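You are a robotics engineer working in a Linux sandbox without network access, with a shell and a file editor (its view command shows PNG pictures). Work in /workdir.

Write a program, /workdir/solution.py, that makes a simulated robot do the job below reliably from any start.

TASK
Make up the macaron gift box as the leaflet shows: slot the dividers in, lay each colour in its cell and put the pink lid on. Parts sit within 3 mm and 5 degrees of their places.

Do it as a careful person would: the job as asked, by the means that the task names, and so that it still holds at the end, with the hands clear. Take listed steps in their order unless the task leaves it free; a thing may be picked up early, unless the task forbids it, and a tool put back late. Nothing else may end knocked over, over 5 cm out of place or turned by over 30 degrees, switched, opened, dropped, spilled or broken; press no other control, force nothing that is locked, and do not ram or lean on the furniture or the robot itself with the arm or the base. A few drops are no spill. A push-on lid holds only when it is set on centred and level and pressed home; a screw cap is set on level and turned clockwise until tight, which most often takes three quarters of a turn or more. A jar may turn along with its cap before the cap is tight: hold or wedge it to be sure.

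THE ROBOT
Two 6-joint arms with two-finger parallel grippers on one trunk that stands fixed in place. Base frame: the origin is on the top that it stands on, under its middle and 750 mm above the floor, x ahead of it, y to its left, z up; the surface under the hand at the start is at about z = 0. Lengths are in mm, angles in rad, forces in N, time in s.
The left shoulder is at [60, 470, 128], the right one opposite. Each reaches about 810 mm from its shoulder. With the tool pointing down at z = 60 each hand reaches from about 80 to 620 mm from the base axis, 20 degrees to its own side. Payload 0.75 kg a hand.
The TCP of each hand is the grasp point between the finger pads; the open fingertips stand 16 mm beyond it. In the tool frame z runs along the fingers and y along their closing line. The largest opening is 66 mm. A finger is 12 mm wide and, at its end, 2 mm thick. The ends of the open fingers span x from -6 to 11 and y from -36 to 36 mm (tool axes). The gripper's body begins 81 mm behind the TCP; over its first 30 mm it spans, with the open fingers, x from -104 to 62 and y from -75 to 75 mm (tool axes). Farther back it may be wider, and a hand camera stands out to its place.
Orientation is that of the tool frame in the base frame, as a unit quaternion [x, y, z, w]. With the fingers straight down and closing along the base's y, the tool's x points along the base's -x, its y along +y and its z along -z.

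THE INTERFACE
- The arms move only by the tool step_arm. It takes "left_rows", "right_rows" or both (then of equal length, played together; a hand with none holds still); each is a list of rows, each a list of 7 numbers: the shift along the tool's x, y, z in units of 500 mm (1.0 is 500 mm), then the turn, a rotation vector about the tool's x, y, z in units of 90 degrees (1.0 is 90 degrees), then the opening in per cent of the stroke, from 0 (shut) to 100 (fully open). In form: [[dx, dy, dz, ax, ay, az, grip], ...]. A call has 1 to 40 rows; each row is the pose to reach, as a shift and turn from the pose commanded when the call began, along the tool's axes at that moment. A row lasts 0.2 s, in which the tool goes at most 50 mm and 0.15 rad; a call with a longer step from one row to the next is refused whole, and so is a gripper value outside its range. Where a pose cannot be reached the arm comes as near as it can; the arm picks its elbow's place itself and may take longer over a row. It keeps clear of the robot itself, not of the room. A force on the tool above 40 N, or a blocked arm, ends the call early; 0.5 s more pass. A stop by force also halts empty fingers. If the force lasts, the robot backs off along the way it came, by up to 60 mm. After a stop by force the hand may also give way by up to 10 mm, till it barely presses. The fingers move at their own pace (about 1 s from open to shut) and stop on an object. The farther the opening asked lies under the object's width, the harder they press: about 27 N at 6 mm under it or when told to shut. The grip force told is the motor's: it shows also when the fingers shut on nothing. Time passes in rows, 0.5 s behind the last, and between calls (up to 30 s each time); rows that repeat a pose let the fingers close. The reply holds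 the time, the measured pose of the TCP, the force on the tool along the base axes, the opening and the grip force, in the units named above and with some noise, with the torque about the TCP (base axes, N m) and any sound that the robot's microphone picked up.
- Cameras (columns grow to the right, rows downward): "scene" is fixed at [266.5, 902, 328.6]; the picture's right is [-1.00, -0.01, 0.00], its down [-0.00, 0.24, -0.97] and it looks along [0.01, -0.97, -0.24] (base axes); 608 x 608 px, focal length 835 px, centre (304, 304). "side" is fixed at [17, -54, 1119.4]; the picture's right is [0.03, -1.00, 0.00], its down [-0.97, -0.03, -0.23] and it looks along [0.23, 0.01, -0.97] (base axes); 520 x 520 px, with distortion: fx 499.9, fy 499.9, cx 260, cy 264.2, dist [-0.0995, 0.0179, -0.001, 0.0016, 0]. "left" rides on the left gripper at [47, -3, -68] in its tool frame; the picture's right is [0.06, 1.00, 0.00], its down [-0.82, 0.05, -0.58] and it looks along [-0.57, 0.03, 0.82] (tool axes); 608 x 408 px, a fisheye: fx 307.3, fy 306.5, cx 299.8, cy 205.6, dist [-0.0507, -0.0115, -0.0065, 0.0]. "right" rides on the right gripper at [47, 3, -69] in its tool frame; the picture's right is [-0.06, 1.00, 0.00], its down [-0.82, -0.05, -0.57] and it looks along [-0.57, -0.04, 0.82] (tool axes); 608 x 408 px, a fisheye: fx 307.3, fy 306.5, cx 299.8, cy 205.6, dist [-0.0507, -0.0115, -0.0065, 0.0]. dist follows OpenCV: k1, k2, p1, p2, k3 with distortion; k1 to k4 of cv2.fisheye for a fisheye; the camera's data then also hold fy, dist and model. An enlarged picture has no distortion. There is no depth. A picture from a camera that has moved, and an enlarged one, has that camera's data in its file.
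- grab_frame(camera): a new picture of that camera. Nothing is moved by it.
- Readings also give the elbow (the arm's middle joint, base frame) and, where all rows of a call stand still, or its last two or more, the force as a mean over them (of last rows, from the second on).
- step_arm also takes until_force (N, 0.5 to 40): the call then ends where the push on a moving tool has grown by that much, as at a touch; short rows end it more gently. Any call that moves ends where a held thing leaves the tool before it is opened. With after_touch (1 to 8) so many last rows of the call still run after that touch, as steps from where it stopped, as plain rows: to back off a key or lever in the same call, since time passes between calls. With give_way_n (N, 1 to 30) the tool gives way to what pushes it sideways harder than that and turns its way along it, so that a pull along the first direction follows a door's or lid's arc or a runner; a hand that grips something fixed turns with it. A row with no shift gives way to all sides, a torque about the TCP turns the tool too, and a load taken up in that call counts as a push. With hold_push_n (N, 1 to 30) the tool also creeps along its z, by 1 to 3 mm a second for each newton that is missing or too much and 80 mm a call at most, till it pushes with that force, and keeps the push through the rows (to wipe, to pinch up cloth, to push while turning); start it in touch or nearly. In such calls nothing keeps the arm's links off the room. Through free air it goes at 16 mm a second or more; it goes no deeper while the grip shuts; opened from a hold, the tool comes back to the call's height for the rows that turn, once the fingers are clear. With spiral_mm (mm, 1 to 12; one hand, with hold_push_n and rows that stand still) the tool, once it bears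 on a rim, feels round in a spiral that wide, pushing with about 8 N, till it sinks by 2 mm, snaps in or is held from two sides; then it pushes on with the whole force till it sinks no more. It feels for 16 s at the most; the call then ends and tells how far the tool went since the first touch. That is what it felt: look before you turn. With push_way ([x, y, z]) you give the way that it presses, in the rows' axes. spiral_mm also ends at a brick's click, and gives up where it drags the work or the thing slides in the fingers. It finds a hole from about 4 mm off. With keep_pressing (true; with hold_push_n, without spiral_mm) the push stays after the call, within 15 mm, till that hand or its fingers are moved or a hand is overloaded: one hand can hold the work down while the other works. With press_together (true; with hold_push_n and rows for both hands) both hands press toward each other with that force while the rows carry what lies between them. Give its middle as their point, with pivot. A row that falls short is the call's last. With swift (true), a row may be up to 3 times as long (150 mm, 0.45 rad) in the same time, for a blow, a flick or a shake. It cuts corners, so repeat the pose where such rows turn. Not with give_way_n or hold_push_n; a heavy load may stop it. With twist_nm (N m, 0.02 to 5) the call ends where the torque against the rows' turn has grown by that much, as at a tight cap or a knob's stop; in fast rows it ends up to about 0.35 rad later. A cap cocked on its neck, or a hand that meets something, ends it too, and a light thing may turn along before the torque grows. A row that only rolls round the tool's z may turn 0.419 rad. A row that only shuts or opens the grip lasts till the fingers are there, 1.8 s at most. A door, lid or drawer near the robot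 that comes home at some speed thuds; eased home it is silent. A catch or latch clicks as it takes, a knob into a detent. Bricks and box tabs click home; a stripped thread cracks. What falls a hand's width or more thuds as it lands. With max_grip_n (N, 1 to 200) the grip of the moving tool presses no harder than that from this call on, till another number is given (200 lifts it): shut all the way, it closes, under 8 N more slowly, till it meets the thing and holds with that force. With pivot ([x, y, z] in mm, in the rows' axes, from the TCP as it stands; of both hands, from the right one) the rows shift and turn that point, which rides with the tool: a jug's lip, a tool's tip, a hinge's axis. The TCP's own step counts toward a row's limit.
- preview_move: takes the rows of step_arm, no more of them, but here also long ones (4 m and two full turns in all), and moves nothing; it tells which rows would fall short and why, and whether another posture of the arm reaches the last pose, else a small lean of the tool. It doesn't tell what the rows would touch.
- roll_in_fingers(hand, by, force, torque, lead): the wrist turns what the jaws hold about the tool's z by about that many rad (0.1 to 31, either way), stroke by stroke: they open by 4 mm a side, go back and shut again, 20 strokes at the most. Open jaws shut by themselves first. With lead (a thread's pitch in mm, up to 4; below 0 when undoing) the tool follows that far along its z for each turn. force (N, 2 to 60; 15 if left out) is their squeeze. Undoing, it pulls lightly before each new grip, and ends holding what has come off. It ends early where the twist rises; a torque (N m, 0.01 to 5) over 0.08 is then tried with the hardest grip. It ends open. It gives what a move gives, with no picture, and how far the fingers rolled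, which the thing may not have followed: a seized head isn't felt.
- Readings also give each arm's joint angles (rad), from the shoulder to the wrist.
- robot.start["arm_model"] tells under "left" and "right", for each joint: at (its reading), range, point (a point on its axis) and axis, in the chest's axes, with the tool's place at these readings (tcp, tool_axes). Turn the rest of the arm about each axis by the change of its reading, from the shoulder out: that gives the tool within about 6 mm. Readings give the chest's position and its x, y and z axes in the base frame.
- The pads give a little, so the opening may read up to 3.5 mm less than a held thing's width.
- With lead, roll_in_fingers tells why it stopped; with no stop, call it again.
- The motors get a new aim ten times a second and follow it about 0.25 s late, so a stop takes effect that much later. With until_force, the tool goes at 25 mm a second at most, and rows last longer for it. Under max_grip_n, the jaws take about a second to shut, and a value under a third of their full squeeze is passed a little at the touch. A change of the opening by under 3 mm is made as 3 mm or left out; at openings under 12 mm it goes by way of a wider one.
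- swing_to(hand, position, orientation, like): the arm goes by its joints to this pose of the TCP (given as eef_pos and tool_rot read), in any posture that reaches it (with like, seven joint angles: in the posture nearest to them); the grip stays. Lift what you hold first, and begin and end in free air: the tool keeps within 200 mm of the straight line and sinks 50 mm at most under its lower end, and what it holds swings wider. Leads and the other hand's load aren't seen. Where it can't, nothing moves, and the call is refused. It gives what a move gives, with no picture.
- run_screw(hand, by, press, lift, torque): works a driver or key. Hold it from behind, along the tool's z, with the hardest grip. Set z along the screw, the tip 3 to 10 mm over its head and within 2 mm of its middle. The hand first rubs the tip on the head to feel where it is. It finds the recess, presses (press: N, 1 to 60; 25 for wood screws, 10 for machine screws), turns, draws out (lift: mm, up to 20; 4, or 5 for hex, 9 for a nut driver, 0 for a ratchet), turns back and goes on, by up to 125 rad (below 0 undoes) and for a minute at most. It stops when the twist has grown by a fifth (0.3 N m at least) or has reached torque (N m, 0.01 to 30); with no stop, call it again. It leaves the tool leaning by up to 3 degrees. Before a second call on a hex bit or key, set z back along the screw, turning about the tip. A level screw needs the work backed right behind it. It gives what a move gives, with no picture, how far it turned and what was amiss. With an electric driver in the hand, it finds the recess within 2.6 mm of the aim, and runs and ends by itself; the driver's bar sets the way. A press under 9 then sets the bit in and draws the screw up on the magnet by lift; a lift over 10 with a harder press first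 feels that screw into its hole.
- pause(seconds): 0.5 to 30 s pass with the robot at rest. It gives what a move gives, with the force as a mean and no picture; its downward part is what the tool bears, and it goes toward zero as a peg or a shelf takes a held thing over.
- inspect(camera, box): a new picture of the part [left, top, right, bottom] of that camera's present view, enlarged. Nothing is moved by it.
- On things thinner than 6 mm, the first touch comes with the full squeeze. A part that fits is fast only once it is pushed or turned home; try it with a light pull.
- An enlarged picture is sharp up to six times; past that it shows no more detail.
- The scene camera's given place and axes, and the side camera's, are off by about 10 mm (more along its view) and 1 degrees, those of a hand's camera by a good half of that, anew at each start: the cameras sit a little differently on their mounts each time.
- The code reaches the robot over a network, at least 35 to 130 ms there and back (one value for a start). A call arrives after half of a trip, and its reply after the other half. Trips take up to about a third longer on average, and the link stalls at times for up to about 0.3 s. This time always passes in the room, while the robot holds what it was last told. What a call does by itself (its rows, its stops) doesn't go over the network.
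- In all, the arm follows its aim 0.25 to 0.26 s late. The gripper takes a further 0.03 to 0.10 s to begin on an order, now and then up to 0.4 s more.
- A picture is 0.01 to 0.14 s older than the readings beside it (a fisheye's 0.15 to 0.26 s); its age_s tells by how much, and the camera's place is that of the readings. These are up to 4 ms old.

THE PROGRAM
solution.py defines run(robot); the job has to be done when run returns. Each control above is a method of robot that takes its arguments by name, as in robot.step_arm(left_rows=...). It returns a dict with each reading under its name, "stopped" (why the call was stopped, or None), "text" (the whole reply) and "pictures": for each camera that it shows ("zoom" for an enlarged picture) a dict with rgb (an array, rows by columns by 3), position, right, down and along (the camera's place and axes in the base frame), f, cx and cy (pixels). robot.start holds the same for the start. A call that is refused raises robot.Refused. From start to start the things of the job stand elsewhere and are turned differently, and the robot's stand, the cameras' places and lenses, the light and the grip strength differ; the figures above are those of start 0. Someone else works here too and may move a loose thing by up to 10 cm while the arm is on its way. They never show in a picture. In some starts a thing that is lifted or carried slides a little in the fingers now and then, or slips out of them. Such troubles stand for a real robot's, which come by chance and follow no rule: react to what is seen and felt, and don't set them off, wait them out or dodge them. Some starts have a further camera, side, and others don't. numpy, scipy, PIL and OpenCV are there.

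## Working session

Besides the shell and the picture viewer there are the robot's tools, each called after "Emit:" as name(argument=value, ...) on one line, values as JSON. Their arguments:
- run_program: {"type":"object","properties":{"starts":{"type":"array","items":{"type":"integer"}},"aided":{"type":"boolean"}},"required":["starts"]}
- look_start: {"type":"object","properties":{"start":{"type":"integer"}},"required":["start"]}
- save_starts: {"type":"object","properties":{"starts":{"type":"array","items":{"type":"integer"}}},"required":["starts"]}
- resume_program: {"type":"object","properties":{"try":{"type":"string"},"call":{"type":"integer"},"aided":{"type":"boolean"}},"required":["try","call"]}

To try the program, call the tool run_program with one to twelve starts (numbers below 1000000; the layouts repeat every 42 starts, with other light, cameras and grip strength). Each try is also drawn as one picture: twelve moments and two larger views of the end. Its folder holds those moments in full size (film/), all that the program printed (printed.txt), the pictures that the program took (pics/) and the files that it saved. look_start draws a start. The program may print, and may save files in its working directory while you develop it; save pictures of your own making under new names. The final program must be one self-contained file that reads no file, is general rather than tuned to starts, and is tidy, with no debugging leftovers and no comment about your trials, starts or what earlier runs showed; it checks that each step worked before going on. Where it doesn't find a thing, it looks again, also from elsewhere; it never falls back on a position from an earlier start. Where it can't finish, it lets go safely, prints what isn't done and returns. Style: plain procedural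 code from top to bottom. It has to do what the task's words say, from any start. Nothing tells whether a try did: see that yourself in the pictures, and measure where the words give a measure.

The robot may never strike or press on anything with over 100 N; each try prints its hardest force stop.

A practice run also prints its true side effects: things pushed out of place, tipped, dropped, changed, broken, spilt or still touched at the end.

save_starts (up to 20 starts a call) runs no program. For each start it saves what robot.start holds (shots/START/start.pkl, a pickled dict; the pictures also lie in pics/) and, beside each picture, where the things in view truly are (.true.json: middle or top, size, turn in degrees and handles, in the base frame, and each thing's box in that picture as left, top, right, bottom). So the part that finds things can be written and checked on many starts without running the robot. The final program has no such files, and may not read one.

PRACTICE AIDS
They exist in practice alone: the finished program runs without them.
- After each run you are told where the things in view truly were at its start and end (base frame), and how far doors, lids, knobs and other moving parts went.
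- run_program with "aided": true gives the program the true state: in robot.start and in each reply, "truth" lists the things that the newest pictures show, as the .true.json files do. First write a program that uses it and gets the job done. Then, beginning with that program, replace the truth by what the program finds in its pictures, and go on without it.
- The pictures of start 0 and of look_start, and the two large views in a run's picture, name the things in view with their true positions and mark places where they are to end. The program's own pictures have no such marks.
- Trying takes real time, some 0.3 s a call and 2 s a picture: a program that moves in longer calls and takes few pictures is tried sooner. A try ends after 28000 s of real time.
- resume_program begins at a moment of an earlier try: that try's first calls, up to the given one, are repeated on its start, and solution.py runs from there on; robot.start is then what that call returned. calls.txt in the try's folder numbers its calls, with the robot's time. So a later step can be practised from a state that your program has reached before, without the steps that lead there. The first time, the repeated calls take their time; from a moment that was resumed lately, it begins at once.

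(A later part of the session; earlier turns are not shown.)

Emit:
run_program(starts=[8,22,40])

```text
start 8: the program ran to its end; ended at 776 s after 358 calls; force stops 0; side effects: none; picture: runs/054_start8/film.png
truly, at the start (base frame, mm): gift box middle [238.0, -14.0, 13.0], turned 168.0 degrees; long divider middle [247.0, -261.0, 20.0], turned -75.0 degrees; short divider middle [154.0, -286.0, 20.0], turned -75.0 degrees; short divider middle [185.0, -278.0, 20.0], turned -75.0 degrees; short divider middle [216.0, -269.0, 20.0], turned -75.0 degrees; red macaron middle [398.0, 293.0, 17.0], turned -88.0 degrees; orange macaron middle [474.0, 223.0, 17.0], turned -51.0 degrees; blue macaron middle [322.0, 363.0, 17.0], turned -14.0 degrees; beige macaron middle [328.0, 217.0, 17.0], turned 23.0 degrees; blue macaron middle [401.0, 220.0, 17.0], turned -77.0 degrees; beige macaron middle [395.0, 366.0, 17.0], turned -40.0 degrees; red macaron middle [471.0, 296.0, 17.0], turned -3.0 degrees; orange macaron middle [325.0, 290.0, 17.0], turned 34.0 degrees; gift box lid middle [438.0, -275.0, 26.0], turned -93.0 degrees; square tray middle [398.0, 293.0, 6.0], turned -88.0 degrees; black macaron middle [468.0, 369.0, 17.0], turned -88.0 degrees
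truly, at the end (base frame, mm): gift box middle [218.0, 9.0, 13.0], turned -180.0 degrees; long divider middle [218.0, 9.0, 16.0], turned -180.0 degrees; short divider middle [168.0, 8.0, 16.0], turned 90.0 degrees; short divider middle [268.0, 9.0, 16.0], turned -90.0 degrees; short divider middle [218.0, 9.0, 16.0], turned -90.0 degrees; red macaron middle [398.0, 293.0, 17.0], turned -88.0 degrees; orange macaron middle [474.0, 223.0, 17.0], turned -51.0 degrees; blue macaron middle [322.0, 363.0, 17.0], turned -14.0 degrees; beige macaron middle [328.0, 217.0, 17.0], turned 23.0 degrees; blue macaron middle [401.0, 220.0, 17.0], turned -77.0 degrees; beige macaron middle [395.0, 366.0, 17.0], turned -40.0 degrees; red macaron middle [471.0, 296.0, 17.0], turned -3.0 degrees; orange macaron middle [325.0, 290.0, 17.0], turned 34.0 degrees; gift box lid middle [438.0, -275.0, 26.0], turned -93.0 degrees; square tray middle [398.0, 293.0, 6.0], turned -88.0 degrees; black macaron middle [468.0, 369.0, 17.0], turned -88.0 degrees
Trouble: practice.
Trouble: practice.
Trouble: practice.
Trouble: practice.
The gift box is made up.

start 22: the program ran to its end; ended at 727 s after 351 calls; force stops 0; side effects: none; picture: runs/054_start22/film.png
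truly, at the start (base frame, mm): gift box middle [350.0, -1.0, 13.0], turned -33.0 degrees; long divider middle [180.0, -214.0, 20.0], turned -82.0 degrees; short divider middle [84.0, -227.0, 20.0], turned -82.0 degrees; short divider middle [116.0, -223.0, 20.0], turned -82.0 degrees; short divider middle [148.0, -218.0, 20.0], turned -82.0 degrees; red macaron middle [345.0, 269.0, 17.0], turned -83.0 degrees; orange macaron middle [426.0, 206.0, 17.0], turned -46.0 degrees; blue macaron middle [263.0, 332.0, 17.0], turned -9.0 degrees; beige macaron middle [281.0, 188.0, 17.0], turned 28.0 degrees; blue macaron middle [354.0, 197.0, 17.0], turned -72.0 degrees; beige macaron middle [336.0, 341.0, 17.0], turned -35.0 degrees; red macaron middle [417.0, 278.0, 17.0], turned 2.0 degrees; orange macaron middle [272.0, 260.0, 17.0], turned 39.0 degrees; gift box lid middle [336.0, -321.0, 26.0], turned -88.0 degrees; black macaron middle [408.0, 350.0, 17.0], turned -83.0 degrees; square tray middle [345.0, 269.0, 6.0], turned -83.0 degrees
truly, at the end (base frame, mm): gift box middle [222.0, 11.0, 13.0], turned 0.0 degrees; long divider middle [222.0, 11.0, 16.0], turned -180.0 degrees; short divider middle [172.0, 11.0, 16.0], turned -90.0 degrees; short divider middle [272.0, 11.0, 16.0], turned -90.0 degrees; short divider middle [222.0, 11.0, 16.0], turned -90.0 degrees; red macaron middle [345.0, 269.0, 17.0], turned -83.0 degrees; orange macaron middle [426.0, 206.0, 17.0], turned -46.0 degrees; blue macaron middle [263.0, 332.0, 17.0], turned -9.0 degrees; beige macaron middle [281.0, 188.0, 17.0], turned 28.0 degrees; blue macaron middle [354.0, 197.0, 17.0], turned -72.0 degrees; beige macaron middle [336.0, 341.0, 17.0], turned -35.0 degrees; red macaron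 middle [417.0, 278.0, 17.0], turned 2.0 degrees; orange macaron middle [272.0, 260.0, 17.0], turned 39.0 degrees; gift box lid middle [336.0, -321.0, 26.0], turned -88.0 degrees; black macaron middle [408.0, 350.0, 17.0], turned -83.0 degrees; square tray middle [345.0, 269.0, 6.0], turned -83.0 degrees
Trouble: practice.
Trouble: practice.
Trouble: practice.
Trouble: practice.
The gift box is made up.

start 40: the program ran to its end; ended at 823 s after 429 calls; force stops 0; side effects: none; picture: runs/054_start40/film.png
truly, at the start (base frame, mm): gift box middle [268.0, -11.0, 13.0], turned 13.0 degrees; long divider middle [227.0, -227.0, 20.0], turned -55.0 degrees; short divider middle [148.0, -283.0, 20.0], turned -55.0 degrees; short divider middle [175.0, -264.0, 20.0], turned -55.0 degrees; short divider middle [201.0, -246.0, 20.0], turned -55.0 degrees; red macaron middle [304.0, 325.0, 17.0], turned -102.0 degrees; orange macaron middle [360.0, 239.0, 17.0], turned -65.0 degrees; blue macaron middle [248.0, 412.0, 17.0], turned -28.0 degrees; beige macaron middle [217.0, 269.0, 17.0], turned 9.0 degrees; blue macaron middle [289.0, 254.0, 17.0], turned -91.0 degrees; beige macaron middle [319.0, 397.0, 17.0], turned -54.0 degrees; red macaron middle [375.0, 310.0, 17.0], turned -17.0 degrees; orange macaron middle [233.0, 340.0, 17.0], turned 20.0 degrees; gift box lid middle [380.0, -225.0, 26.0], turned -100.0 degrees; square tray middle [304.0, 325.0, 6.0], turned -102.0 degrees; black macaron middle [391.0, 381.0, 17.0], turned -102.0 degrees
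truly, at the end (base frame, mm): gift box middle [234.0, -3.0, 13.0], turned 0.0 degrees; long divider middle [234.0, -3.0, 16.0], turned 180.0 degrees; short divider middle [184.0, -3.0, 16.0], turned 90.0 degrees; short divider middle [284.0, -3.0, 16.0], turned -91.0 degrees; short divider middle [234.0, -3.0, 16.0], turned -90.0 degrees; red macaron middle [304.0, 325.0, 17.0], turned -102.0 degrees; orange macaron middle [360.0, 239.0, 17.0], turned -65.0 degrees; blue macaron middle [248.0, 412.0, 17.0], turned -28.0 degrees; beige macaron middle [217.0, 269.0, 17.0], turned 9.0 degrees; blue macaron middle [289.0, 254.0, 17.0], turned -91.0 degrees; beige macaron middle [319.0, 397.0, 17.0], turned -54.0 degrees; red macaron middle [375.0, 310.0, 17.0], turned -17.0 degrees; orange macaron middle [233.0, 340.0, 17.0], turned 20.0 degrees; gift box lid middle [380.0, -225.0, 26.0], turned -100.0 degrees; black macaron middle [391.0, 381.0, 17.0], turned -102.0 degrees; square tray middle [304.0, 325.0, 6.0], turned -102.0 degrees
Trouble: practice.
Trouble: the long divider did not go in.
Trouble: practice.
Trouble: practice.
Trouble: the short divider 3 is out of reach.
Trouble: practice.
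The gift box is made up.
```

```bash
cd /workdir && cp -r src old/src_054; for s in 8 22 40; do echo == $s; grep -E "SLOTDROP|in slot|hanging|fallen 3|left at|again|fed|TROUBLE the|no posture|cut short" runs/054_start$s/notes.txt | cut -c1-140; done; sed -n '/SLOTDROP long/,/did not go in/p' runs/054_start40/notes.txt | cut -c1-150
```

```text
== 8
[91] PRACTICE SLOTDROP long divider ready
[101] in slot long divider 0.86 [ 3.7  -1.97] [13.37  6.  ]
[110] fallen 3 long divider 0.96 [210.22  10.53  26.98] [-0.1 -0.   1. ] -0.0
[121] hanging 0 stayed 0.99
[137] fed [16.11 17.62]
[144] left at [-2.06 -0.39]
[176] fed [16.75 18.03]
[178] PRACTICE SLOTDROP short divider 1 fed
[187] in slot short divider 1 0.56 [0.58 0.59] [1.27 1.24]
[209] left at [-0.38 -0.08]
[240] PRACTICE SLOTDROP short divider 2 ready
[249] in slot short divider 2 0.38 [-0.05  0.17] [-0.07 -0.02]
[271] left at [0.22 0.81]
[298] PRACTICE SLOTDROP short divider 3 level
[307] in slot short divider 3 0.8 [-0.69  2.29] [6.27 8.26]
[316] fallen 3 short divider 3 0.99 [171.49   4.6   25.9 ] [0.2  0.01 0.98] 89.0
[327] hanging 0.54 stayed 0.98
[346] fed [16.78 18.04]
[353] left at [0.6  0.77]
== 22
[91] PRACTICE SLOTDROP long divider ready
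[101] in slot long divider 0.83 [ 3.26 -1.16] [14.08  3.54]
[110] fallen 3 long divider 0.98 [204.77   8.17  26.61] [-0.12 -0.    0.99] 0.0
[122] hanging 0 stayed 0.98
[138] fed [14.86 16.27]
[145] left at [-2.25 -0.99]
[173] fed [16.8  18.58]
[175] PRACTICE SLOTDROP short divider 1 fed
[184] in slot short divider 1 0.34 [0.16 0.07] [0.75 0.66]
[205] left at [-0.24 -0.37]
[233] PRACTICE SLOTDROP short divider 2 dip
[242] in slot short divider 2 0.56 [ 0.76 -2.79] [7.23 9.81]
[251] fallen 3 short divider 2 0.97 [265.74   2.87  25.11] [0.2  0.01 0.98] 89.0
[263] hanging 0.57 stayed 1.0
[282] fed [17.39 18.98]
[289] left at [-1.53 -1.55]
[315] PRACTICE SLOTDROP short divider 3 dip
[325] in slot short divider 3 0.59 [0.22 0.69] [1.48 1.83]
[346] left at [0.04 0.6 ]
== 40
[44] cut short right stopped in row 8 (right hand): the arm was blocked; the commanded pose is now the measured one 
[93] PRACTICE SLOTDROP long divider level
[103] in slot long divider 0.94 [ 1.78 -1.04] [17.52  2.38]
[112] fallen 3 long divider 0.96 [208.13  10.79  25.5 ] [-0.11  0.01  0.99] -0.0
[128] hanging 0 stayed 1.0
[132] cut short right stopped in row 10 (right hand): the arm was blocked; the commanded pose is now the measured one 
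[133] cut short right stopped in row 6 (right hand): the arm was blocked (upper arm on something outside); the commanded pose is now the mea
[144] fed [15.83 22.47]
[148] fed [16.28 22.19]
[148] again [16.28 22.19]
[151] hanging 0 stayed 1.0
[159] fed [16.72 22.16]
[163] fed [17.41 22.09]
[163] again [17.41 22.09]
[166] hanging 0.44 stayed 1.0
[174] fed [13.52 22.06]
[178] fed [16.71 22.09]
[178] again [16.71 22.09]
[181] hanging 0 stayed 0.99
[189] fed [16.01 22.14]
[193] fed [13.03 22.24]
[193] again [13.03 22.24]
[196] hanging 0 stayed 1.0
[196] TROUBLE the long divider did not go in 
[220] fed [13.27 20.51]
[224] fed [14.84 16.46]
[231] left at [1.11 0.08]
[257] PRACTICE SLOTDROP short divider 1 ready
[266] in slot short divider 1 0.49 [0.53 0.05] [1.51 1.38]
[288] left at [-0.86 -0.08]
[316] fed [16.54 17.75]
[318] PRACTICE SLOTDROP short divider 2 fed
[327] in slot short divider 2 0.62 [0.36 0.35] [1.4  0.81]
[350] left at [-0.19  0.67]
[357] cut short right stopped in row 13 (right hand): the arm was blocked (upper arm on something outside); the commanded pose is now the me
[357] TROUBLE the short divider 3 is out of reach 
[388] fed [18.03 19.32]
[390] PRACTICE SLOTDROP short divider 3 fed
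[399] in slot short divider 3 0.61 [-0.18  0.13] [2.01 0.71]
[424] left at [-0.76 -0.1 ]
[93] PRACTICE SLOTDROP long divider level
[93] TROUBLE practice 
[103] in slot long divider 0.94 [ 1.78 -1.04] [17.52  2.38]
[106] fallen 1 long divider 1.0 [208.1   10.75  25.33] [-0.11  0.02  0.99] 0.0
[112] fallen 3 long divider 0.96 [208.13  10.79  25.5 ] [-0.11  0.01  0.99] -0.0
[112] plan 2 0.95
[114] refine left long divider 0.9 [-0.26  1.42 -0.15  2.89 -0.04  0.05]
[116] refine left long divider 0.68 [ 2.25 -1.33  0.35 -2.98 -0.05  0.37]
[125] take long divider 0.8 [-1.6   0.81 -0.07]
[128] hanging 0 stayed 1.0
[132] cut short right stopped in row 10 (right hand): the arm was blocked; the commanded pose is now the measured one 
[133] cut short right stopped in row 6 (right hand): the arm was blocked (upper arm on something outside); the commanded pose is now the measured one 
[138] refine left box 0.99 [ 1.24  0.31 -0.63  0.03 -0.06  0.03]
[139] watch box 0.98 [-2.6  -3.08  2.85  0.12  0.12  0.19]
[139] refine right long divider 0.87 [-2.09  0.01  0.07  0.04  0.44 -0.01]
[140] carry [ 2.56 -0.25 -0.78  0.21  0.33 -0.25] 0.8
[141] carry [ 5.26  0.8  -0.14 -0.03  0.26 -0.49] 0.8
[142] carry [ 6.24  2.34  1.8   0.2  -0.14 -0.36] 0.8
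[143] refine left box 1.0 [ 1.95 -0.79  0.19  0.   -0.03  0.04]
[144] watch box 0.98 [ 0.57  1.22 -1.86 -0.42 -0.17 -0.28]
[144] refine right long divider 0.66 [ 0.96 -0.24  1.   -0.21 -1.47  0.21]
[144] fed [15.83 22.47]
[145] carry [ 5.03  0.7  -0.47  0.06  0.16 -0.62] 0.8
[146] carry [ 6.72  2.28  2.14  0.4  -0.24 -0.48] 0.8
[147] refine left box 0.99 [ 2.41 -0.49 -0.17  0.01  0.    0.07]
[148] watch box 0.99 [-0.55  0.44 -0.14  0.01 -0.01  0.04]
[148] refine right long divider 0.65 [ 0.05 -0.1   0.39 -0.2  -1.19 -0.05]
[148] fed [16.28 22.19]
[148] again [16.28 22.19]
[151] hanging 0 stayed 1.0
[153] refine left box 1.0 [ 0.04 -0.25  0.1   0.02  0.08  0.08]
[154] watch box 1.0 [-0.13  0.34 -0.16  0.05 -0.14 -0.13]
[154] refine right long divider 0.84 [-0.16  0.    0.    0.03  0.08  0.  ]
[155] carry [ 4.42  0.41  0.31  0.12  0.1  -0.25] 0.8
[156] carry [ 4.21  1.37 -0.11  0.14 -0.08 -0.37] 0.8
[157] carry [ 6.11  2.23  2.31  0.47 -0.35 -0.23] 0.8
[158] refine left box 1.0 [ 2.27 -0.28 -0.13  0.    0.01 -0.12]
[159] watch box 0.98 [ 0.59 -0.2  -0.13 -0.09  0.04  0.13]
[159] refine right long divider 0.69 [ 0.8  -0.18  0.46 -0.16 -0.95 -0.05]
[159] fed [16.72 22.16]
[160] carry [ 4.2   1.04  0.37 -0.06  0.14 -0.5 ] 0.8
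[161] carry [ 6.2   1.81  3.1   0.28 -0.36 -0.14] 0.8
[162] refine left box 1.0 [ 2.55 -0.58  0.18  0.    0.01  0.08]
[163] watch box 0.98 [ 0.    0.08 -0.18 -0.   -0.02 -0.14]
[163] refine right long divider 0.63 [ 0.59  0.01  0.29 -0.16 -0.72 -0.1 ]
[163] fed [17.41 22.09]
[163] again [17.41 22.09]
[166] hanging 0.44 stayed 1.0
[168] refine left box 1.0 [ 0.44 -0.2   0.15  0.02  0.04 -0.04]
[169] watch box 0.98 [-1.17  0.17 -0.22 -0.06  0.03  0.13]
[169] refine right long divider 0.91 [-1.24 -0.01  0.03 -0.03  0.   -0.  ]
[170] carry [ 1.37  0.09  0.04  0.16  0.35 -0.13] 0.8
[171] carry [ 4.35  0.21 -0.3   0.16  0.17 -0.36] 0.8
[172] carry [ 6.36  1.27  0.39 -0.08 -0.45 -0.11] 0.8
[173] refine left box 1.0 [ 1.69  0.08 -0.34 -0.01 -0.08 -0.06]
[174] watch box 0.98 [-0.   -0.09 -0.    0.06 -0.   -0.18]
[174] refine right long divider 0.65 [ 0.05 -0.16  0.53 -0.17 -1.66  0.  ]
[174] fed [13.52 22.06]
[175] carry [ 3.49  0.07 -1.65 -0.08  0.07 -0.21] 0.8
[176] carry [ 5.82  1.46  2.9   0.37 -0.54 -0.22] 0.8
[177] refine left box 1.0 [ 1.06 -1.27  0.2   0.02  0.07 -0.33]
[178] watch box 0.99 [-0.    0.19 -0.14 -0.06  0.01  0.15]
[178] refine right long divider 0.64 [ 0.35 -0.1   0.16 -0.13 -0.81  0.02]
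[178] fed [16.71 22.09]
[178] again [16.71 22.09]
[181] hanging 0 stayed 0.99
[183] refine left box 1.0 [-0.1  -0.19  0.03  0.01  0.06  0.03]
[184] watch box 0.99 [ 0.   -0.23  0.19 -0.09  0.02  0.08]
[184] refine right long divider 0.93 [-0.24 -0.   -0.14 -0.01  0.16 -0.01]
[185] carry [ 2.    1.32 -0.31  0.1   0.18 -0.17] 0.8
[186] carry [ 3.24  0.76 -0.34  0.11  0.01 -0.28] 0.8
[187] carry [ 5.51  1.41  1.67  0.31 -0.14 -0.13] 0.8
[188] refine left box 1.0 [ 1.61  0.14 -0.36  0.01 -0.12  0.02]
[189] watch box 1.0 [-0.   -0.12  0.06  0.06 -0.02 -0.25]
[189] refine right long divider 0.64 [ 0.51 -0.15  0.51 -0.24 -1.24 -0.01]
[189] fed [16.01 22.14]
[190] carry [ 3.4   0.06 -0.13  0.16  0.3  -0.15] 0.8
[191] carry [ 6.06  1.17  0.72  0.02 -0.43 -0.23] 0.8
[192] refine left box 0.99 [ 1.93 -0.42  0.12  0.   -0.01  0.09]
[193] watch box 1.0 [-0.01  0.1  -0.26  0.02  0.06  0.2 ]
[193] refine right long divider 0.61 [ 0.64 -0.2   0.5  -0.25 -1.94  0.07]
[193] fed [13.03 22.24]
[193] again [13.03 22.24]
[196] hanging 0 stayed 1.0
[196] TROUBLE the long divider did not go in 
```

```bash
cd /workdir; ls; wc -l src/*.py; grep -l blocked runs/04[2-9]*/notes.txt runs/05*/notes.txt 2>/dev/null; ls runs | tail -30
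```

```text
__pycache__
dev
old
pics
runs
shots
solution.py
src
start0
tmp
  100 src/a_geometry.py
  143 src/b_models.py
  235 src/c_vision.py
  290 src/d_arms.py
  357 src/e_finding.py
  773 src/f_handling.py
   81 src/z_run.py
 1979 total
runs/054_start40/notes.txt
047_start85
047_start88
047_start90
048_start133
048_start71
048_start79
048_start85
048_start88
048_start90
049_start20
049_start27
049_start3
049_start90
050_start14
050_start27
050_start33
050_start9
051_start12
051_start133
051_start30
052_start17
052_start36
052_start5
053_start22
053_start36
053_start5
053_start8
054_start22
054_start40
054_start8
```

```bash
cd /workdir; cat src/a_geometry.py src/b_models.py src/c_vision.py
```

```text
"""Makes up the macaron gift box: first the dividers, then the macarons, then the lid.

The hand cameras find the things by fitting solid models to the colour edges in their pictures,
and the same fits calibrate the arms. The right hand sets the dividers and the lid while the left
camera watches from the side. The left hand lays the macarons.

Lengths are in mm and angles in rad. A pose is a 4 x 4 matrix. The pose of a thing is that of the
middle of its foot, with x along its long side and z up.
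"""
from itertools import product

import cv2
import numpy as np
from scipy.optimize import least_squares
from scipy.spatial import ConvexHull
from scipy.spatial.transform import Rotation

HANDS = ('left', 'right')
TABLE, OTHER, SLATE, CARD, PINK, WINE, GOLD, BLUE, BEIGE, RED, ORANGE, FINGER = range(12)

# The leaflet's plan: the middle of each cell in the box, and the colour that goes there.
PLAN = {(-75, 25): BLUE, (-25, 25): BEIGE, (25, 25): RED, (75, 25): ORANGE,
        (-75, -25): RED, (-25, -25): ORANGE, (25, -25): BLUE, (75, -25): BEIGE}
COLOUR_NAMES = {BLUE: 'blue', BEIGE: 'beige', RED: 'red', ORANGE: 'orange'}
FLOOR, RIM, PLINTH = 4, 26, 5.5
DIVIDER_HEIGHT, MACARON_HEIGHT, LID_HEIGHT = 23, 26, 31
FULL_GAP = 66
FINGERTIP = (3, 0, 16)
TRUNK_FOOT = (-8, 0, 0)
PLAY = np.array([5, 11, 7.8, 1.5, 1.6, 5.1]) / 1000

# Each material's chroma (log R/G, log B/G) against the table: two ends of a line and a tolerance.
TINTS = {TABLE: ((-0.03, -0.05), (0.02, 0.02), 0.06), SLATE: ((0.04, 0.09), (0.15, 0.2), 0.07),
         CARD: ((0.14, 0.0), (0.21, 0.12), 0.07), PINK: ((0.42, 0.1), (0.75, 0.3), 0.13),
         WINE: ((0.55, 0.12), (1.3, 0.36), 0.17), GOLD: ((0.28, -0.25), (0.5, -1.2), 0.13),
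         BLUE: ((-0.15, 0.4), (-0.45, 0.65), 0.12), BEIGE: ((0.3, -0.14), (0.42, -0.33), 0.08),
         RED: ((0.95, 0.15), (1.6, 0.3), 0.16), ORANGE: ((0.52, -0.55), (0.85, -1.1), 0.13)}

arms = {}
things = {}
room = {}
sightings = []


def require(condition, trouble):
    """Ends the present attempt at a step unless a condition holds."""
    if not condition:
        raise RuntimeError(trouble)


# ---------------------------------------------------------------- poses

def frame(position=(0, 0, 0), turn=(0, 0, 0)):
    pose = np.eye(4)
    pose[:3, :3] = cv2.Rodrigues(np.array(turn, float))[0]
    pose[:3, 3] = position
    return pose


def inverse(pose):
    back = np.eye(4)
    back[:3, :3] = pose[:3, :3].T
    back[:3, 3] = -pose[:3, :3].T @ pose[:3, 3]
    return back


def apply(pose, points):
    return np.asarray(points, float) @ pose[:3, :3].T + pose[:3, 3]


def twist(pose):
    """The shift and the rotation vector of a pose, as six numbers."""
    return np.r_[pose[:3, 3], Rotation.from_matrix(pose[:3, :3]).as_rotvec()]


def difference(pose, target):
    """The shift and the turn, in base axes, that take a pose to a target."""
    return np.r_[target[:3, 3] - pose[:3, 3], twist(target @ inverse(pose))[3:]]


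def wrap(angle):
    return (angle + np.pi) % (2 * np.pi) - np.pi


def heading_of(pose):
    return np.arctan2(pose[1, 0], pose[0, 0])


def upright(position, heading):
    return frame(position, (0, 0, heading))


def raised(pose, height):
    return frame((0, 0, height)) @ pose


def pointing(position, heading, lean=0):
    """The tool pose with the fingertips at a position and the camera facing along a heading."""
    return upright(position, heading) @ frame(turn=(0, np.pi - lean, 0)) @ inverse(frame(FINGERTIP))


# ---------------------------------------------------------------- solid models

def solid(corners, material, outlined=True):
    """A convex solid. The edges of an outlined one are looked for in the pictures."""
    corners = np.array(corners, float)
    hull = ConvexHull(corners)
    edges = [corners[np.intersect1d(hull.simplices[face], hull.simplices[other])]
             for face, others in enumerate(hull.neighbors) for other in others
             if outlined and other > face and hull.equations[face, :3] @ hull.equations[other, :3] < 0.9999]
    return dict(corners=corners, planes=np.unique(hull.equations.round(5), axis=0), edges=edges, material=material)


def prism(section, axis, ends, material):
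    return solid([np.insert(np.array(point, float), axis, end) for point in section for end in ends], material)


def block(xs, ys, zs, material, outlined=True):
    return solid([(x, y, z) for x in xs for y in ys for z in zs], material, outlined)


def rod(rings, material):
    """A solid round some level rings, each given by its middle and its radius."""
    turns = np.linspace(0, 2 * np.pi, 20, endpoint=False)
    return solid([np.add(middle, (radius * np.cos(turn), radius * np.sin(turn), 0))
                  for middle, radius in rings for turn in turns], material)


def shape_of(solids):
    most = max(len(part['planes']) for part in solids)
    corners = np.concatenate([part['corners'] for part in solids])
    centre = (corners.min(0) + corners.max(0)) / 2
    return dict(planes=np.array([np.resize(part['planes'], (most, 4)) for part in solids], np.float32),
                materials=np.array([part['material'] for part in solids]),
                edges=np.reshape([edge for part in solids for edge in part['edges']], (-1, 2, 3)),
                centre=centre, radius=np.linalg.norm(corners - centre, axis=1).max())


def box_shape():
    solids = [block((-101, 101), (-51, 51), (0, FLOOR), CARD, False)]
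    for side in (-1, 1):
        for axis, across, along in ((0, 52, 102), (1, 102, 52)):
            wall = [(across - 3, 0), (across, 0), (across, RIM - 2.5), (across - 1.5, RIM), (across - 3, RIM)]
            solids.append(prism(np.multiply(wall, (side, 1)), axis, (1.5 - along, along - 1.5), CARD))
        solids.append(block((-105.7, 105.7), (side * 52, side * 55.7), (0, PLINTH), WINE))
        solids.append(block((side * 102, side * 105.7), (-52, 52), (0, PLINTH), WINE))
    return shape_of(solids)


def rack_shape():
    rails = [block((side * 30, side * 42), (-62, 62), (7.2, 16), SLATE) for side in (-1, 1)]
    return shape_of([block((-65, 65), (-62, 62), (0, 7.2), SLATE)] + rails)


def divider_shape(half, slots, slots_up):
    """A strip with slots that open toward one of its long edges."""
    closed, bottom, neck, mouth = (0, 11.25, 20, 23) if slots_up else (23, 11.75, 3, 0)
    solids = [block((slot - 1.4, slot + 1.4), (-1, 1), (closed, bottom), GOLD) for slot in slots]
    bounds = [-half] + slots + [half]
    for start, end in zip(bounds, bounds[1:]):
        section = []
        for bound, inward in ((start, 1), (end, -1)):
            inset = inward if bound in slots else 0
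            section += [(bound + 1.4 * inset, closed), (bound + 1.4 * inset, neck), (bound + 3.2 * inset, mouth)]
        solids.append(prism(section, 1, (-1, 1), GOLD))
    return shape_of(solids)


def macaron_shape(colour):
    profile = ((13.5, 0), (18.1, 2.2), (20.2, 5.8), (20.2, 20.2), (18.1, 23.8), (13.5, 26))
    return shape_of([rod([((0, 0, height), radius) for radius, height in profile], colour)])


def lid_shape():
    top = (LID_HEIGHT - 1, LID_HEIGHT)
    solids = [block((-8, 8), (-55.7, 55.7), top, WINE), block((-8, 8), (-36, 36), (LID_HEIGHT, 53), OTHER, False),
              block((-91.8, 91.8), (-41.75, 41.75), (top[0] - 0.2, top[0]), OTHER, False)]
    for side in (-1, 1):
        for end in (-1, 1):
            solids.append(block((end * 8, end * 105.7), (side * 52.7, side * 55.7), (0, LID_HEIGHT), PINK))
            solids.append(block((end * 8, end * 105.7), (side * 41.75, side * 52.7), top, PINK))
        solids.append(block((side * 102.7, side * 105.7), (-52.7, 52.7), (0, LID_HEIGHT), PINK))
        solids.append(block((side * 91.8, side * 102.7), (-41.75, 41.75), top, PINK))
        solids.append(block((-8, 8), (side * 52.7, side * 55.7), (0, LID_HEIGHT), WINE))
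    return shape_of(solids)


def finger_shape(side):
    """A finger in the tool's axes, with the face of its pad at y = 0."""
    tip = [(x, side * y, 16) for x in (-2, 8) for y in (0, 1.7)]
    neck = [(x, side * y, -16) for x in (-12.9, 14.7) for y in (2.9, 14.8)]
    knuckle = [(x, side * y, -55) for x in (-26, 18) for y in (7, 46)] + [(15, side * 36, -30)]
    end = solid(tip + neck, FINGER)
    end['edges'] = [edge for edge in end['edges'] if edge[:, 2].max() > 0]
    return shape_of([end, solid(neck + knuckle, FINGER, False)])


def hand_shape():
    return shape_of([block((-104, 20), (-75, 75), (-200, -85), FINGER, False)])


def trunk_shape():
    """The trunk's foot and the mast that leans back from it."""
    return shape_of([rod([((0, 0, 0), 53), ((0, 0, 45), 53), ((0, 0, 98), 30)], OTHER),
                     rod([((3, 0, 95), 20), ((-112, 0, 430), 20)], OTHER)])


def add_thing(name, shape, pose, on=None):
    things[name] = dict(shape=shape, pose=pose, on=on, touches=0)


def half_length(name):
    return things[name]['shape']['edges'][..., 0].max()


def middle_of(name):
    return apply(things[name]['pose'], things[name]['shape']['centre'])


def outline(name, pose):
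    """Points along the edges of a thing at a pose."""
    edges = things[name]['shape']['edges']
    return apply(pose, np.linspace(edges[:, 0], edges[:, 1], 10).reshape(-1, 3))


def place(name, pose):
    """Notes a new pose of a thing. What is in it, on it or held by it goes along."""
    change = pose @ inverse(things[name]['pose'])
    things[name]['pose'] = frame(pose[:3, 3], twist(pose)[3:])
    for other, thing in things.items():
        if thing['on'] == name:
            place(other, change @ thing['pose'])


def twins(name):
    """The other things of a kind: their names differ only in the number at the end."""
    return [other for other in things if other != name and other[:-1] == name[:-1]]


def family(name):
    """A thing and all that goes along with it."""
    return [name] + [member for other in things if things[other]['on'] == name for member in family(other)]


# ---------------------------------------------------------------- cameras and colours

def camera_pose(picture):
    axes = np.transpose([picture['right'], picture['down'], picture['along']])
    return frame(picture['position'], Rotation.from_matrix(axes).as_rotvec())


def fisheye_radius(view, angle):
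    return angle * np.polyval(list(view['dist'][::-1]) + [1], angle * angle)


def project(view, points):
    """The pixels of points that are given in the camera's axes."""
    x, y, z = np.atleast_2d(points).T
    if view.get('model') == 'fisheye':
        radius = np.hypot(x, y) + 1e-9
        scale = fisheye_radius(view, np.minimum(np.arctan2(radius, z), 1.45)) / radius
    else:
        scale = 1 / np.maximum(z, 1e-3)
    return np.c_[view['f'] * x * scale + view['cx'], view.get('fy', view['f']) * y * scale + view['cy']]


def rays(view, pixels):
    x, y = ((pixels - (view['cx'], view['cy'])) / (view['f'], view.get('fy', view['f']))).T
    radius = np.hypot(x, y) + 1e-9
    if view.get('model') == 'fisheye':
        angles = np.linspace(0, 1.45, 600)
        angle = np.interp(radius, fisheye_radius(view, angles), angles)
    else:
        angle = np.arctan(radius)
    return np.c_[np.sin(angle) * x / radius, np.sin(angle) * y / radius, np.cos(angle)]


def in_picture(view, pixels):
    height, width = view['rgb'].shape[:2]
    inside = np.all((pixels > 4) & (pixels < (width - 5, height - 5)), 1)
    if view.get('model') == 'fisheye':
        inside &= np.linalg.norm(pixels - (width / 2, height / 2), axis=1) < width / 2 - 8
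    return inside


def chroma(colours):
    logs = np.log(np.maximum(colours, 0) + 0.02)
    return np.stack([logs[..., 0] - logs[..., 1], logs[..., 2] - logs[..., 1]], -1)


def table_colour(pictures):
    """The table's colour in a camera: the greenest of the colours that fill much of its pictures."""
    colours = np.concatenate([cv2.GaussianBlur(picture['rgb'].astype(np.float32), (0, 0), 1)[::2, ::2].reshape(-1, 3)
                              for picture in pictures])
    colours = colours[(colours[:, 1] > 60) & (colours.max(1) < 250)]
    tints = chroma(colours)
    counts, reds, blues = np.histogram2d(*tints.T, bins=80, range=[(-0.8, 0.8)] * 2)
    counts = cv2.GaussianBlur(counts, (0, 0), 1)
    summits = np.argwhere((counts >= cv2.dilate(counts, np.ones((5, 5)))) & (counts > 0.2 * counts.max()))
    row, column = min(summits, key=lambda summit: 2 * summit[0] + summit[1])
    centre = np.array([reds[row], blues[column]]) + 0.01
    for _ in range(3):
        near = np.linalg.norm(tints - centre, axis=1) < 0.05
        centre = tints[near].mean(0)
    return (np.exp([centre[0], 0, centre[1]]) * np.median(colours[near, 1])).astype(np.float32)


def likeness(colours, material):
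    """How well colours, given as shares of the table's colour, suit a material: from 0 to 1."""
    light = colours[..., 1] + 0.3 * colours[..., 0]
    if material == FINGER:
        return np.clip((0.65 - light) / 0.2, 0, 1)
    if material == OTHER:
        return np.zeros(light.shape)
    start, end, tolerance = (np.array(part) for part in TINTS[material])
    tints = chroma(colours) - start
    share = np.clip(tints @ (end - start) / np.sum((end - start) ** 2), 0, 1)
    miss = np.sum((tints - share[..., None] * (end - start)) ** 2, -1) / tolerance ** 2
    darkest = 0.25 if material in (TABLE, CARD) else 0.1
    return np.exp(-0.5 * miss) * np.clip((light - darkest) / 0.12, 0, 1)


# ---------------------------------------------------------------- fitting models to pictures

def cast(scene, directions):
    """What rays from the camera meet: its distance, material, index in the scene, and whether it faces up."""
    count = len(directions)
    depth, material = np.full(count, np.inf), np.full(count, TABLE)
    owner, lit = np.full(count, -1), np.ones(count, bool)
    for index, (shape, pose) in enumerate(scene):
        centre = apply(pose, shape['centre'])
        outside = centre @ centre - shape['radius'] ** 2
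        near = np.flatnonzero(directions @ centre > (np.sqrt(outside) if outside > 0 else -np.inf))
        if not len(near):
            continue
        back, planes = inverse(pose).astype(np.float32), shape['planes']
        slope = planes[..., :3] @ (back[:3, :3] @ directions[near].T.astype(np.float32))
        slope[np.abs(slope) < 1e-7] = 1e-7
        crossing = -(planes[..., :3] @ back[:3, 3] + planes[..., 3])[..., None] / slope
        entries = np.where(slope < 0, crossing, -np.inf)
        enter = entries.max(1)
        enter[(enter > np.where(slope > 0, crossing, np.inf).min(1)) | (enter < 0)] = np.inf
        hit = np.flatnonzero(enter.min(0) < depth[near])
        first, ray = enter[:, hit].argmin(0), near[hit]
        depth[ray], material[ray], owner[ray] = enter[first, hit], shape['materials'][first], index
        lit[ray] = planes[first, entries[first, :, hit].argmax(1), 2] > 0.9
    return depth, material, owner, lit


def pick(samples, chosen):
    return {key: values[chosen] for key, values in samples.items()}


def expected_edges(view, scene, members, edges, pose):
    """Points along the edges where the picture should change from one material to another.

    The edges belong to the first so many members of the scene and are given in the frame pose.
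    """
    ways = edges[:, 1] - edges[:, 0]
    probes = edges[:, :1] + ways[:, None] * np.linspace(0, 1, 5)[:, None]
    paths = project(view, apply(pose, probes.reshape(-1, 3))).reshape(len(edges), -1, 2)
    lengths = np.minimum(np.linalg.norm(np.diff(paths, axis=1), axis=2).sum(1), 1500) + 1e-6
    marks = np.arange(2, lengths.sum(), 4.0)
    which = np.searchsorted(np.cumsum(lengths), marks)
    points = edges[which, 1] - ways[which] * ((np.cumsum(lengths)[which] - marks) / lengths[which])[:, None]
    seen = apply(pose, points)
    pixels = project(view, seen)
    tangents = project(view, apply(pose, points + 1e-3 * ways[which])) - pixels
    normals = tangents[:, ::-1] * (-1, 1) / (np.linalg.norm(tangents, axis=1, keepdims=True) + 1e-12)
    samples = pick(dict(points=points, seen=seen, pixels=pixels, normals=normals),
                   (seen[:, 2] > 5) & in_picture(view, pixels))
    distances = np.linalg.norm(samples['seen'], axis=1)
    samples = pick(samples, cast(scene, samples['seen'] / distances[:, None])[0] > distances - 0.3)
    across = samples['pixels'][:, None] + np.array([[-2], [-0.15], [0.15], [2]]) * samples['normals'][:, None]
    _, sides, owner, lit = (part.reshape(-1, 4) for part in cast(scene, rays(view, across.reshape(-1, 2))))
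    own = (owner >= 0) & (owner < members)
    plain = (sides[:, 0] == sides[:, 1]) & (sides[:, 2] == sides[:, 3])
    crease = (sides == PINK).all(1) & (lit[:, 0] == lit[:, 1]) & (lit[:, 1] != lit[:, 2]) & (lit[:, 2] == lit[:, 3])
    samples.update(sides=sides[:, 1:3], own=own[:, 1:3] & (sides[:, 1:3] != OTHER), lit=lit[:, 2])
    return pick(samples, plain & ((sides[:, 1] != sides[:, 2]) | crease) & samples['own'].any(1))


def find_edges(view, samples, reach):
    """How far along its normal each expected edge lies in the picture, and how clear it is there."""
    steps = np.arange(-2 * reach - 9, 2 * reach + 10) / 2
    middle = np.arange(9, len(steps) - 9)
    offsets, scores = np.zeros((2, len(samples['pixels'])))
    for pair in np.unique(samples['sides'], axis=0):
        chosen = np.all(samples['sides'] == pair, 1)
        group, rows = pick(samples, chosen), np.arange(chosen.sum())
        spots = group['pixels'][:, None] + steps[:, None] * group['normals'][:, None]
        aside = group['normals'][:, None, ::-1] * (1.5, -1.5)
        colours = np.maximum(sum(cv2.remap(view['image'], (spots + way * aside).astype(np.float32), None,
                                           cv2.INTER_CUBIC) for way in (-1, 0, 1)) / 3, 0)
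        flanks = [sum(colours[:, middle + way * step] for step in (3, 4, 5)) / 3 for way in (-1, 1)]
        by_light = pair[0] == pair[1] or FINGER in pair or set(pair) == {TABLE, SLATE}
        brighter = np.log((flanks[1].sum(2) + 0.1) / (flanks[0].sum(2) + 0.1))
        if by_light:
            rising = np.where(group['lit'] if pair[0] == pair[1] else np.full(len(rows), pair[0] > pair[1]), 1, -1)
            contrast = rising[:, None] * brighter / 0.4
        else:
            contrast = np.linalg.norm(chroma(flanks[1]) - chroma(flanks[0]), axis=2)
            contrast /= 0.15 if pair.max() in (SLATE, CARD, BEIGE) else 0.3
            if pair.max() in COLOUR_NAMES:
                contrast += np.maximum(0, np.sign(pair[1] - pair[0]) * brighter) / 0.8
        suit = np.tanh(np.maximum(contrast, 0))
        for side in (0, 1):
            unlike = np.where(group['own'][:, side, None], 0, 0.6 * (1 - likeness(flanks[side], pair[1 - side])))
            suit = suit * np.sqrt(np.maximum(likeness(flanks[side], pair[side]), unlike))
        best = np.argmax(suit * (1 - 0.3 * (steps[middle] / (reach + 1)) ** 2), 1)
        if by_light:
            weights = np.outer(rising, (1, 1, 1))
        else:
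            dull, vivid = (flanks[side][rows, best] for side in np.argsort(pair))
            in_shade = (pair.max() in COLOUR_NAMES) & (dull.sum(1) < 0.6 * vivid.sum(1))
            alike = np.where(in_shade, 1, np.sum(dull * vivid, 1) / (np.sum(dull * dull, 1) + 1e-6))
            weights = (vivid - alike[:, None] * dull) * np.sign(pair[1] - pair[0])
        signal = np.einsum('nsc,nc->ns', colours, weights)
        slope = np.zeros_like(signal)
        slope[:, 2:-2] = signal[:, 3:-1] + signal[:, 4:] - signal[:, 1:-3] - signal[:, :-4]
        window = middle[best][:, None] + np.arange(-5, 6)
        peak = window[rows, slope[rows[:, None], window].argmax(1)]
        before, top, after = (slope[rows, peak + way] for way in (-1, 0, 1))
        between = (after - before) / np.maximum(2 * (2 * top - before - after), 1e-9)
        offsets[chosen], scores[chosen] = steps[peak] + 0.5 * np.clip(between, -1, 1), suit[rows, best]
    return offsets, scores


def fit(view, name, slack, start=None, along=()):
    """Moves a thing's model until its edges lie on those in the picture.

    The slack tells how far its pose may be off, along and about its own axes. Other things that hide
    parts of it can go along. Returns the pose and the share of the expected edges that were found there.
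    """
    to_camera, back = inverse(view['pose']), inverse(things[name]['pose'])
    members = {other: back @ things[other]['pose'] for other in family(name) + list(along)}
    edges = np.concatenate([apply(within, things[other]['shape']['edges']) for other, within in members.items()
                            if other == name or name != 'box'])
    around = [(thing['shape'], to_camera @ thing['pose']) for other, thing in things.items() if other not in members]
    start = to_camera @ (things[name]['pose'] if start is None else start)
    slack, change = np.array(slack, float), np.zeros(6)
    reach = int(np.clip(1.5 * slack[:3].max() * view['f'] / np.linalg.norm(start[:3, 3]), 6, 28))
    nudges = np.diag([0.01] * 3 + [1e-4] * 3)

    def along_normals(change):
        seen = apply(start @ frame(change[:3], change[3:]), found['points'])
        return np.sum(project(view, seen) * found['normals'], 1)

    for repeat in range(14):
        pose = start @ frame(change[:3], change[3:])
        scene = [(things[other]['shape'], pose @ within) for other, within in members.items()] + around
        samples = expected_edges(view, scene, len(members), edges, pose)
        offsets, scores = find_edges(view, samples, reach)
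        found = pick(samples, scores > 0.4)
        if len(found['points']) < 10:
            return view['pose'] @ start, 0
        before = along_normals(change)
        goal = before + offsets[scores > 0.4]
        rough = np.maximum(1, 0.5 * view['f'] / np.linalg.norm(found['seen'], axis=1))
        for step in range(6):
            now = along_normals(change)
            slopes = np.transpose([(along_normals(change + nudge) - now) / nudge.sum() for nudge in nudges])
            weighted = slopes.T / (np.maximum(0.25 * rough, reach / 2 * 0.7 ** step) ** 2 + (now - goal) ** 2) / 4
            change = change - np.linalg.solve(weighted @ slopes + np.diag(slack ** -2),
                                              weighted @ (now - goal) + change / slack ** 2)
        now = along_normals(change)
        moved = np.abs(now - before).max()
        if moved < 0.4 and reach == 2:
            break
        if moved < reach / 3 or repeat > 7:
            reach = max(2, reach // 2)
    share = np.sum(np.abs(now - goal) < 1.2 * rough) / max(len(scores), 25)
    TRACE(view, name, samples, scores, now - goal, share, change)  #dev
    return view['pose'] @ start @ frame(change[:3], change[3:]), share


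def best_fit(*results):
    return max(results, key=lambda result: result[1])
```

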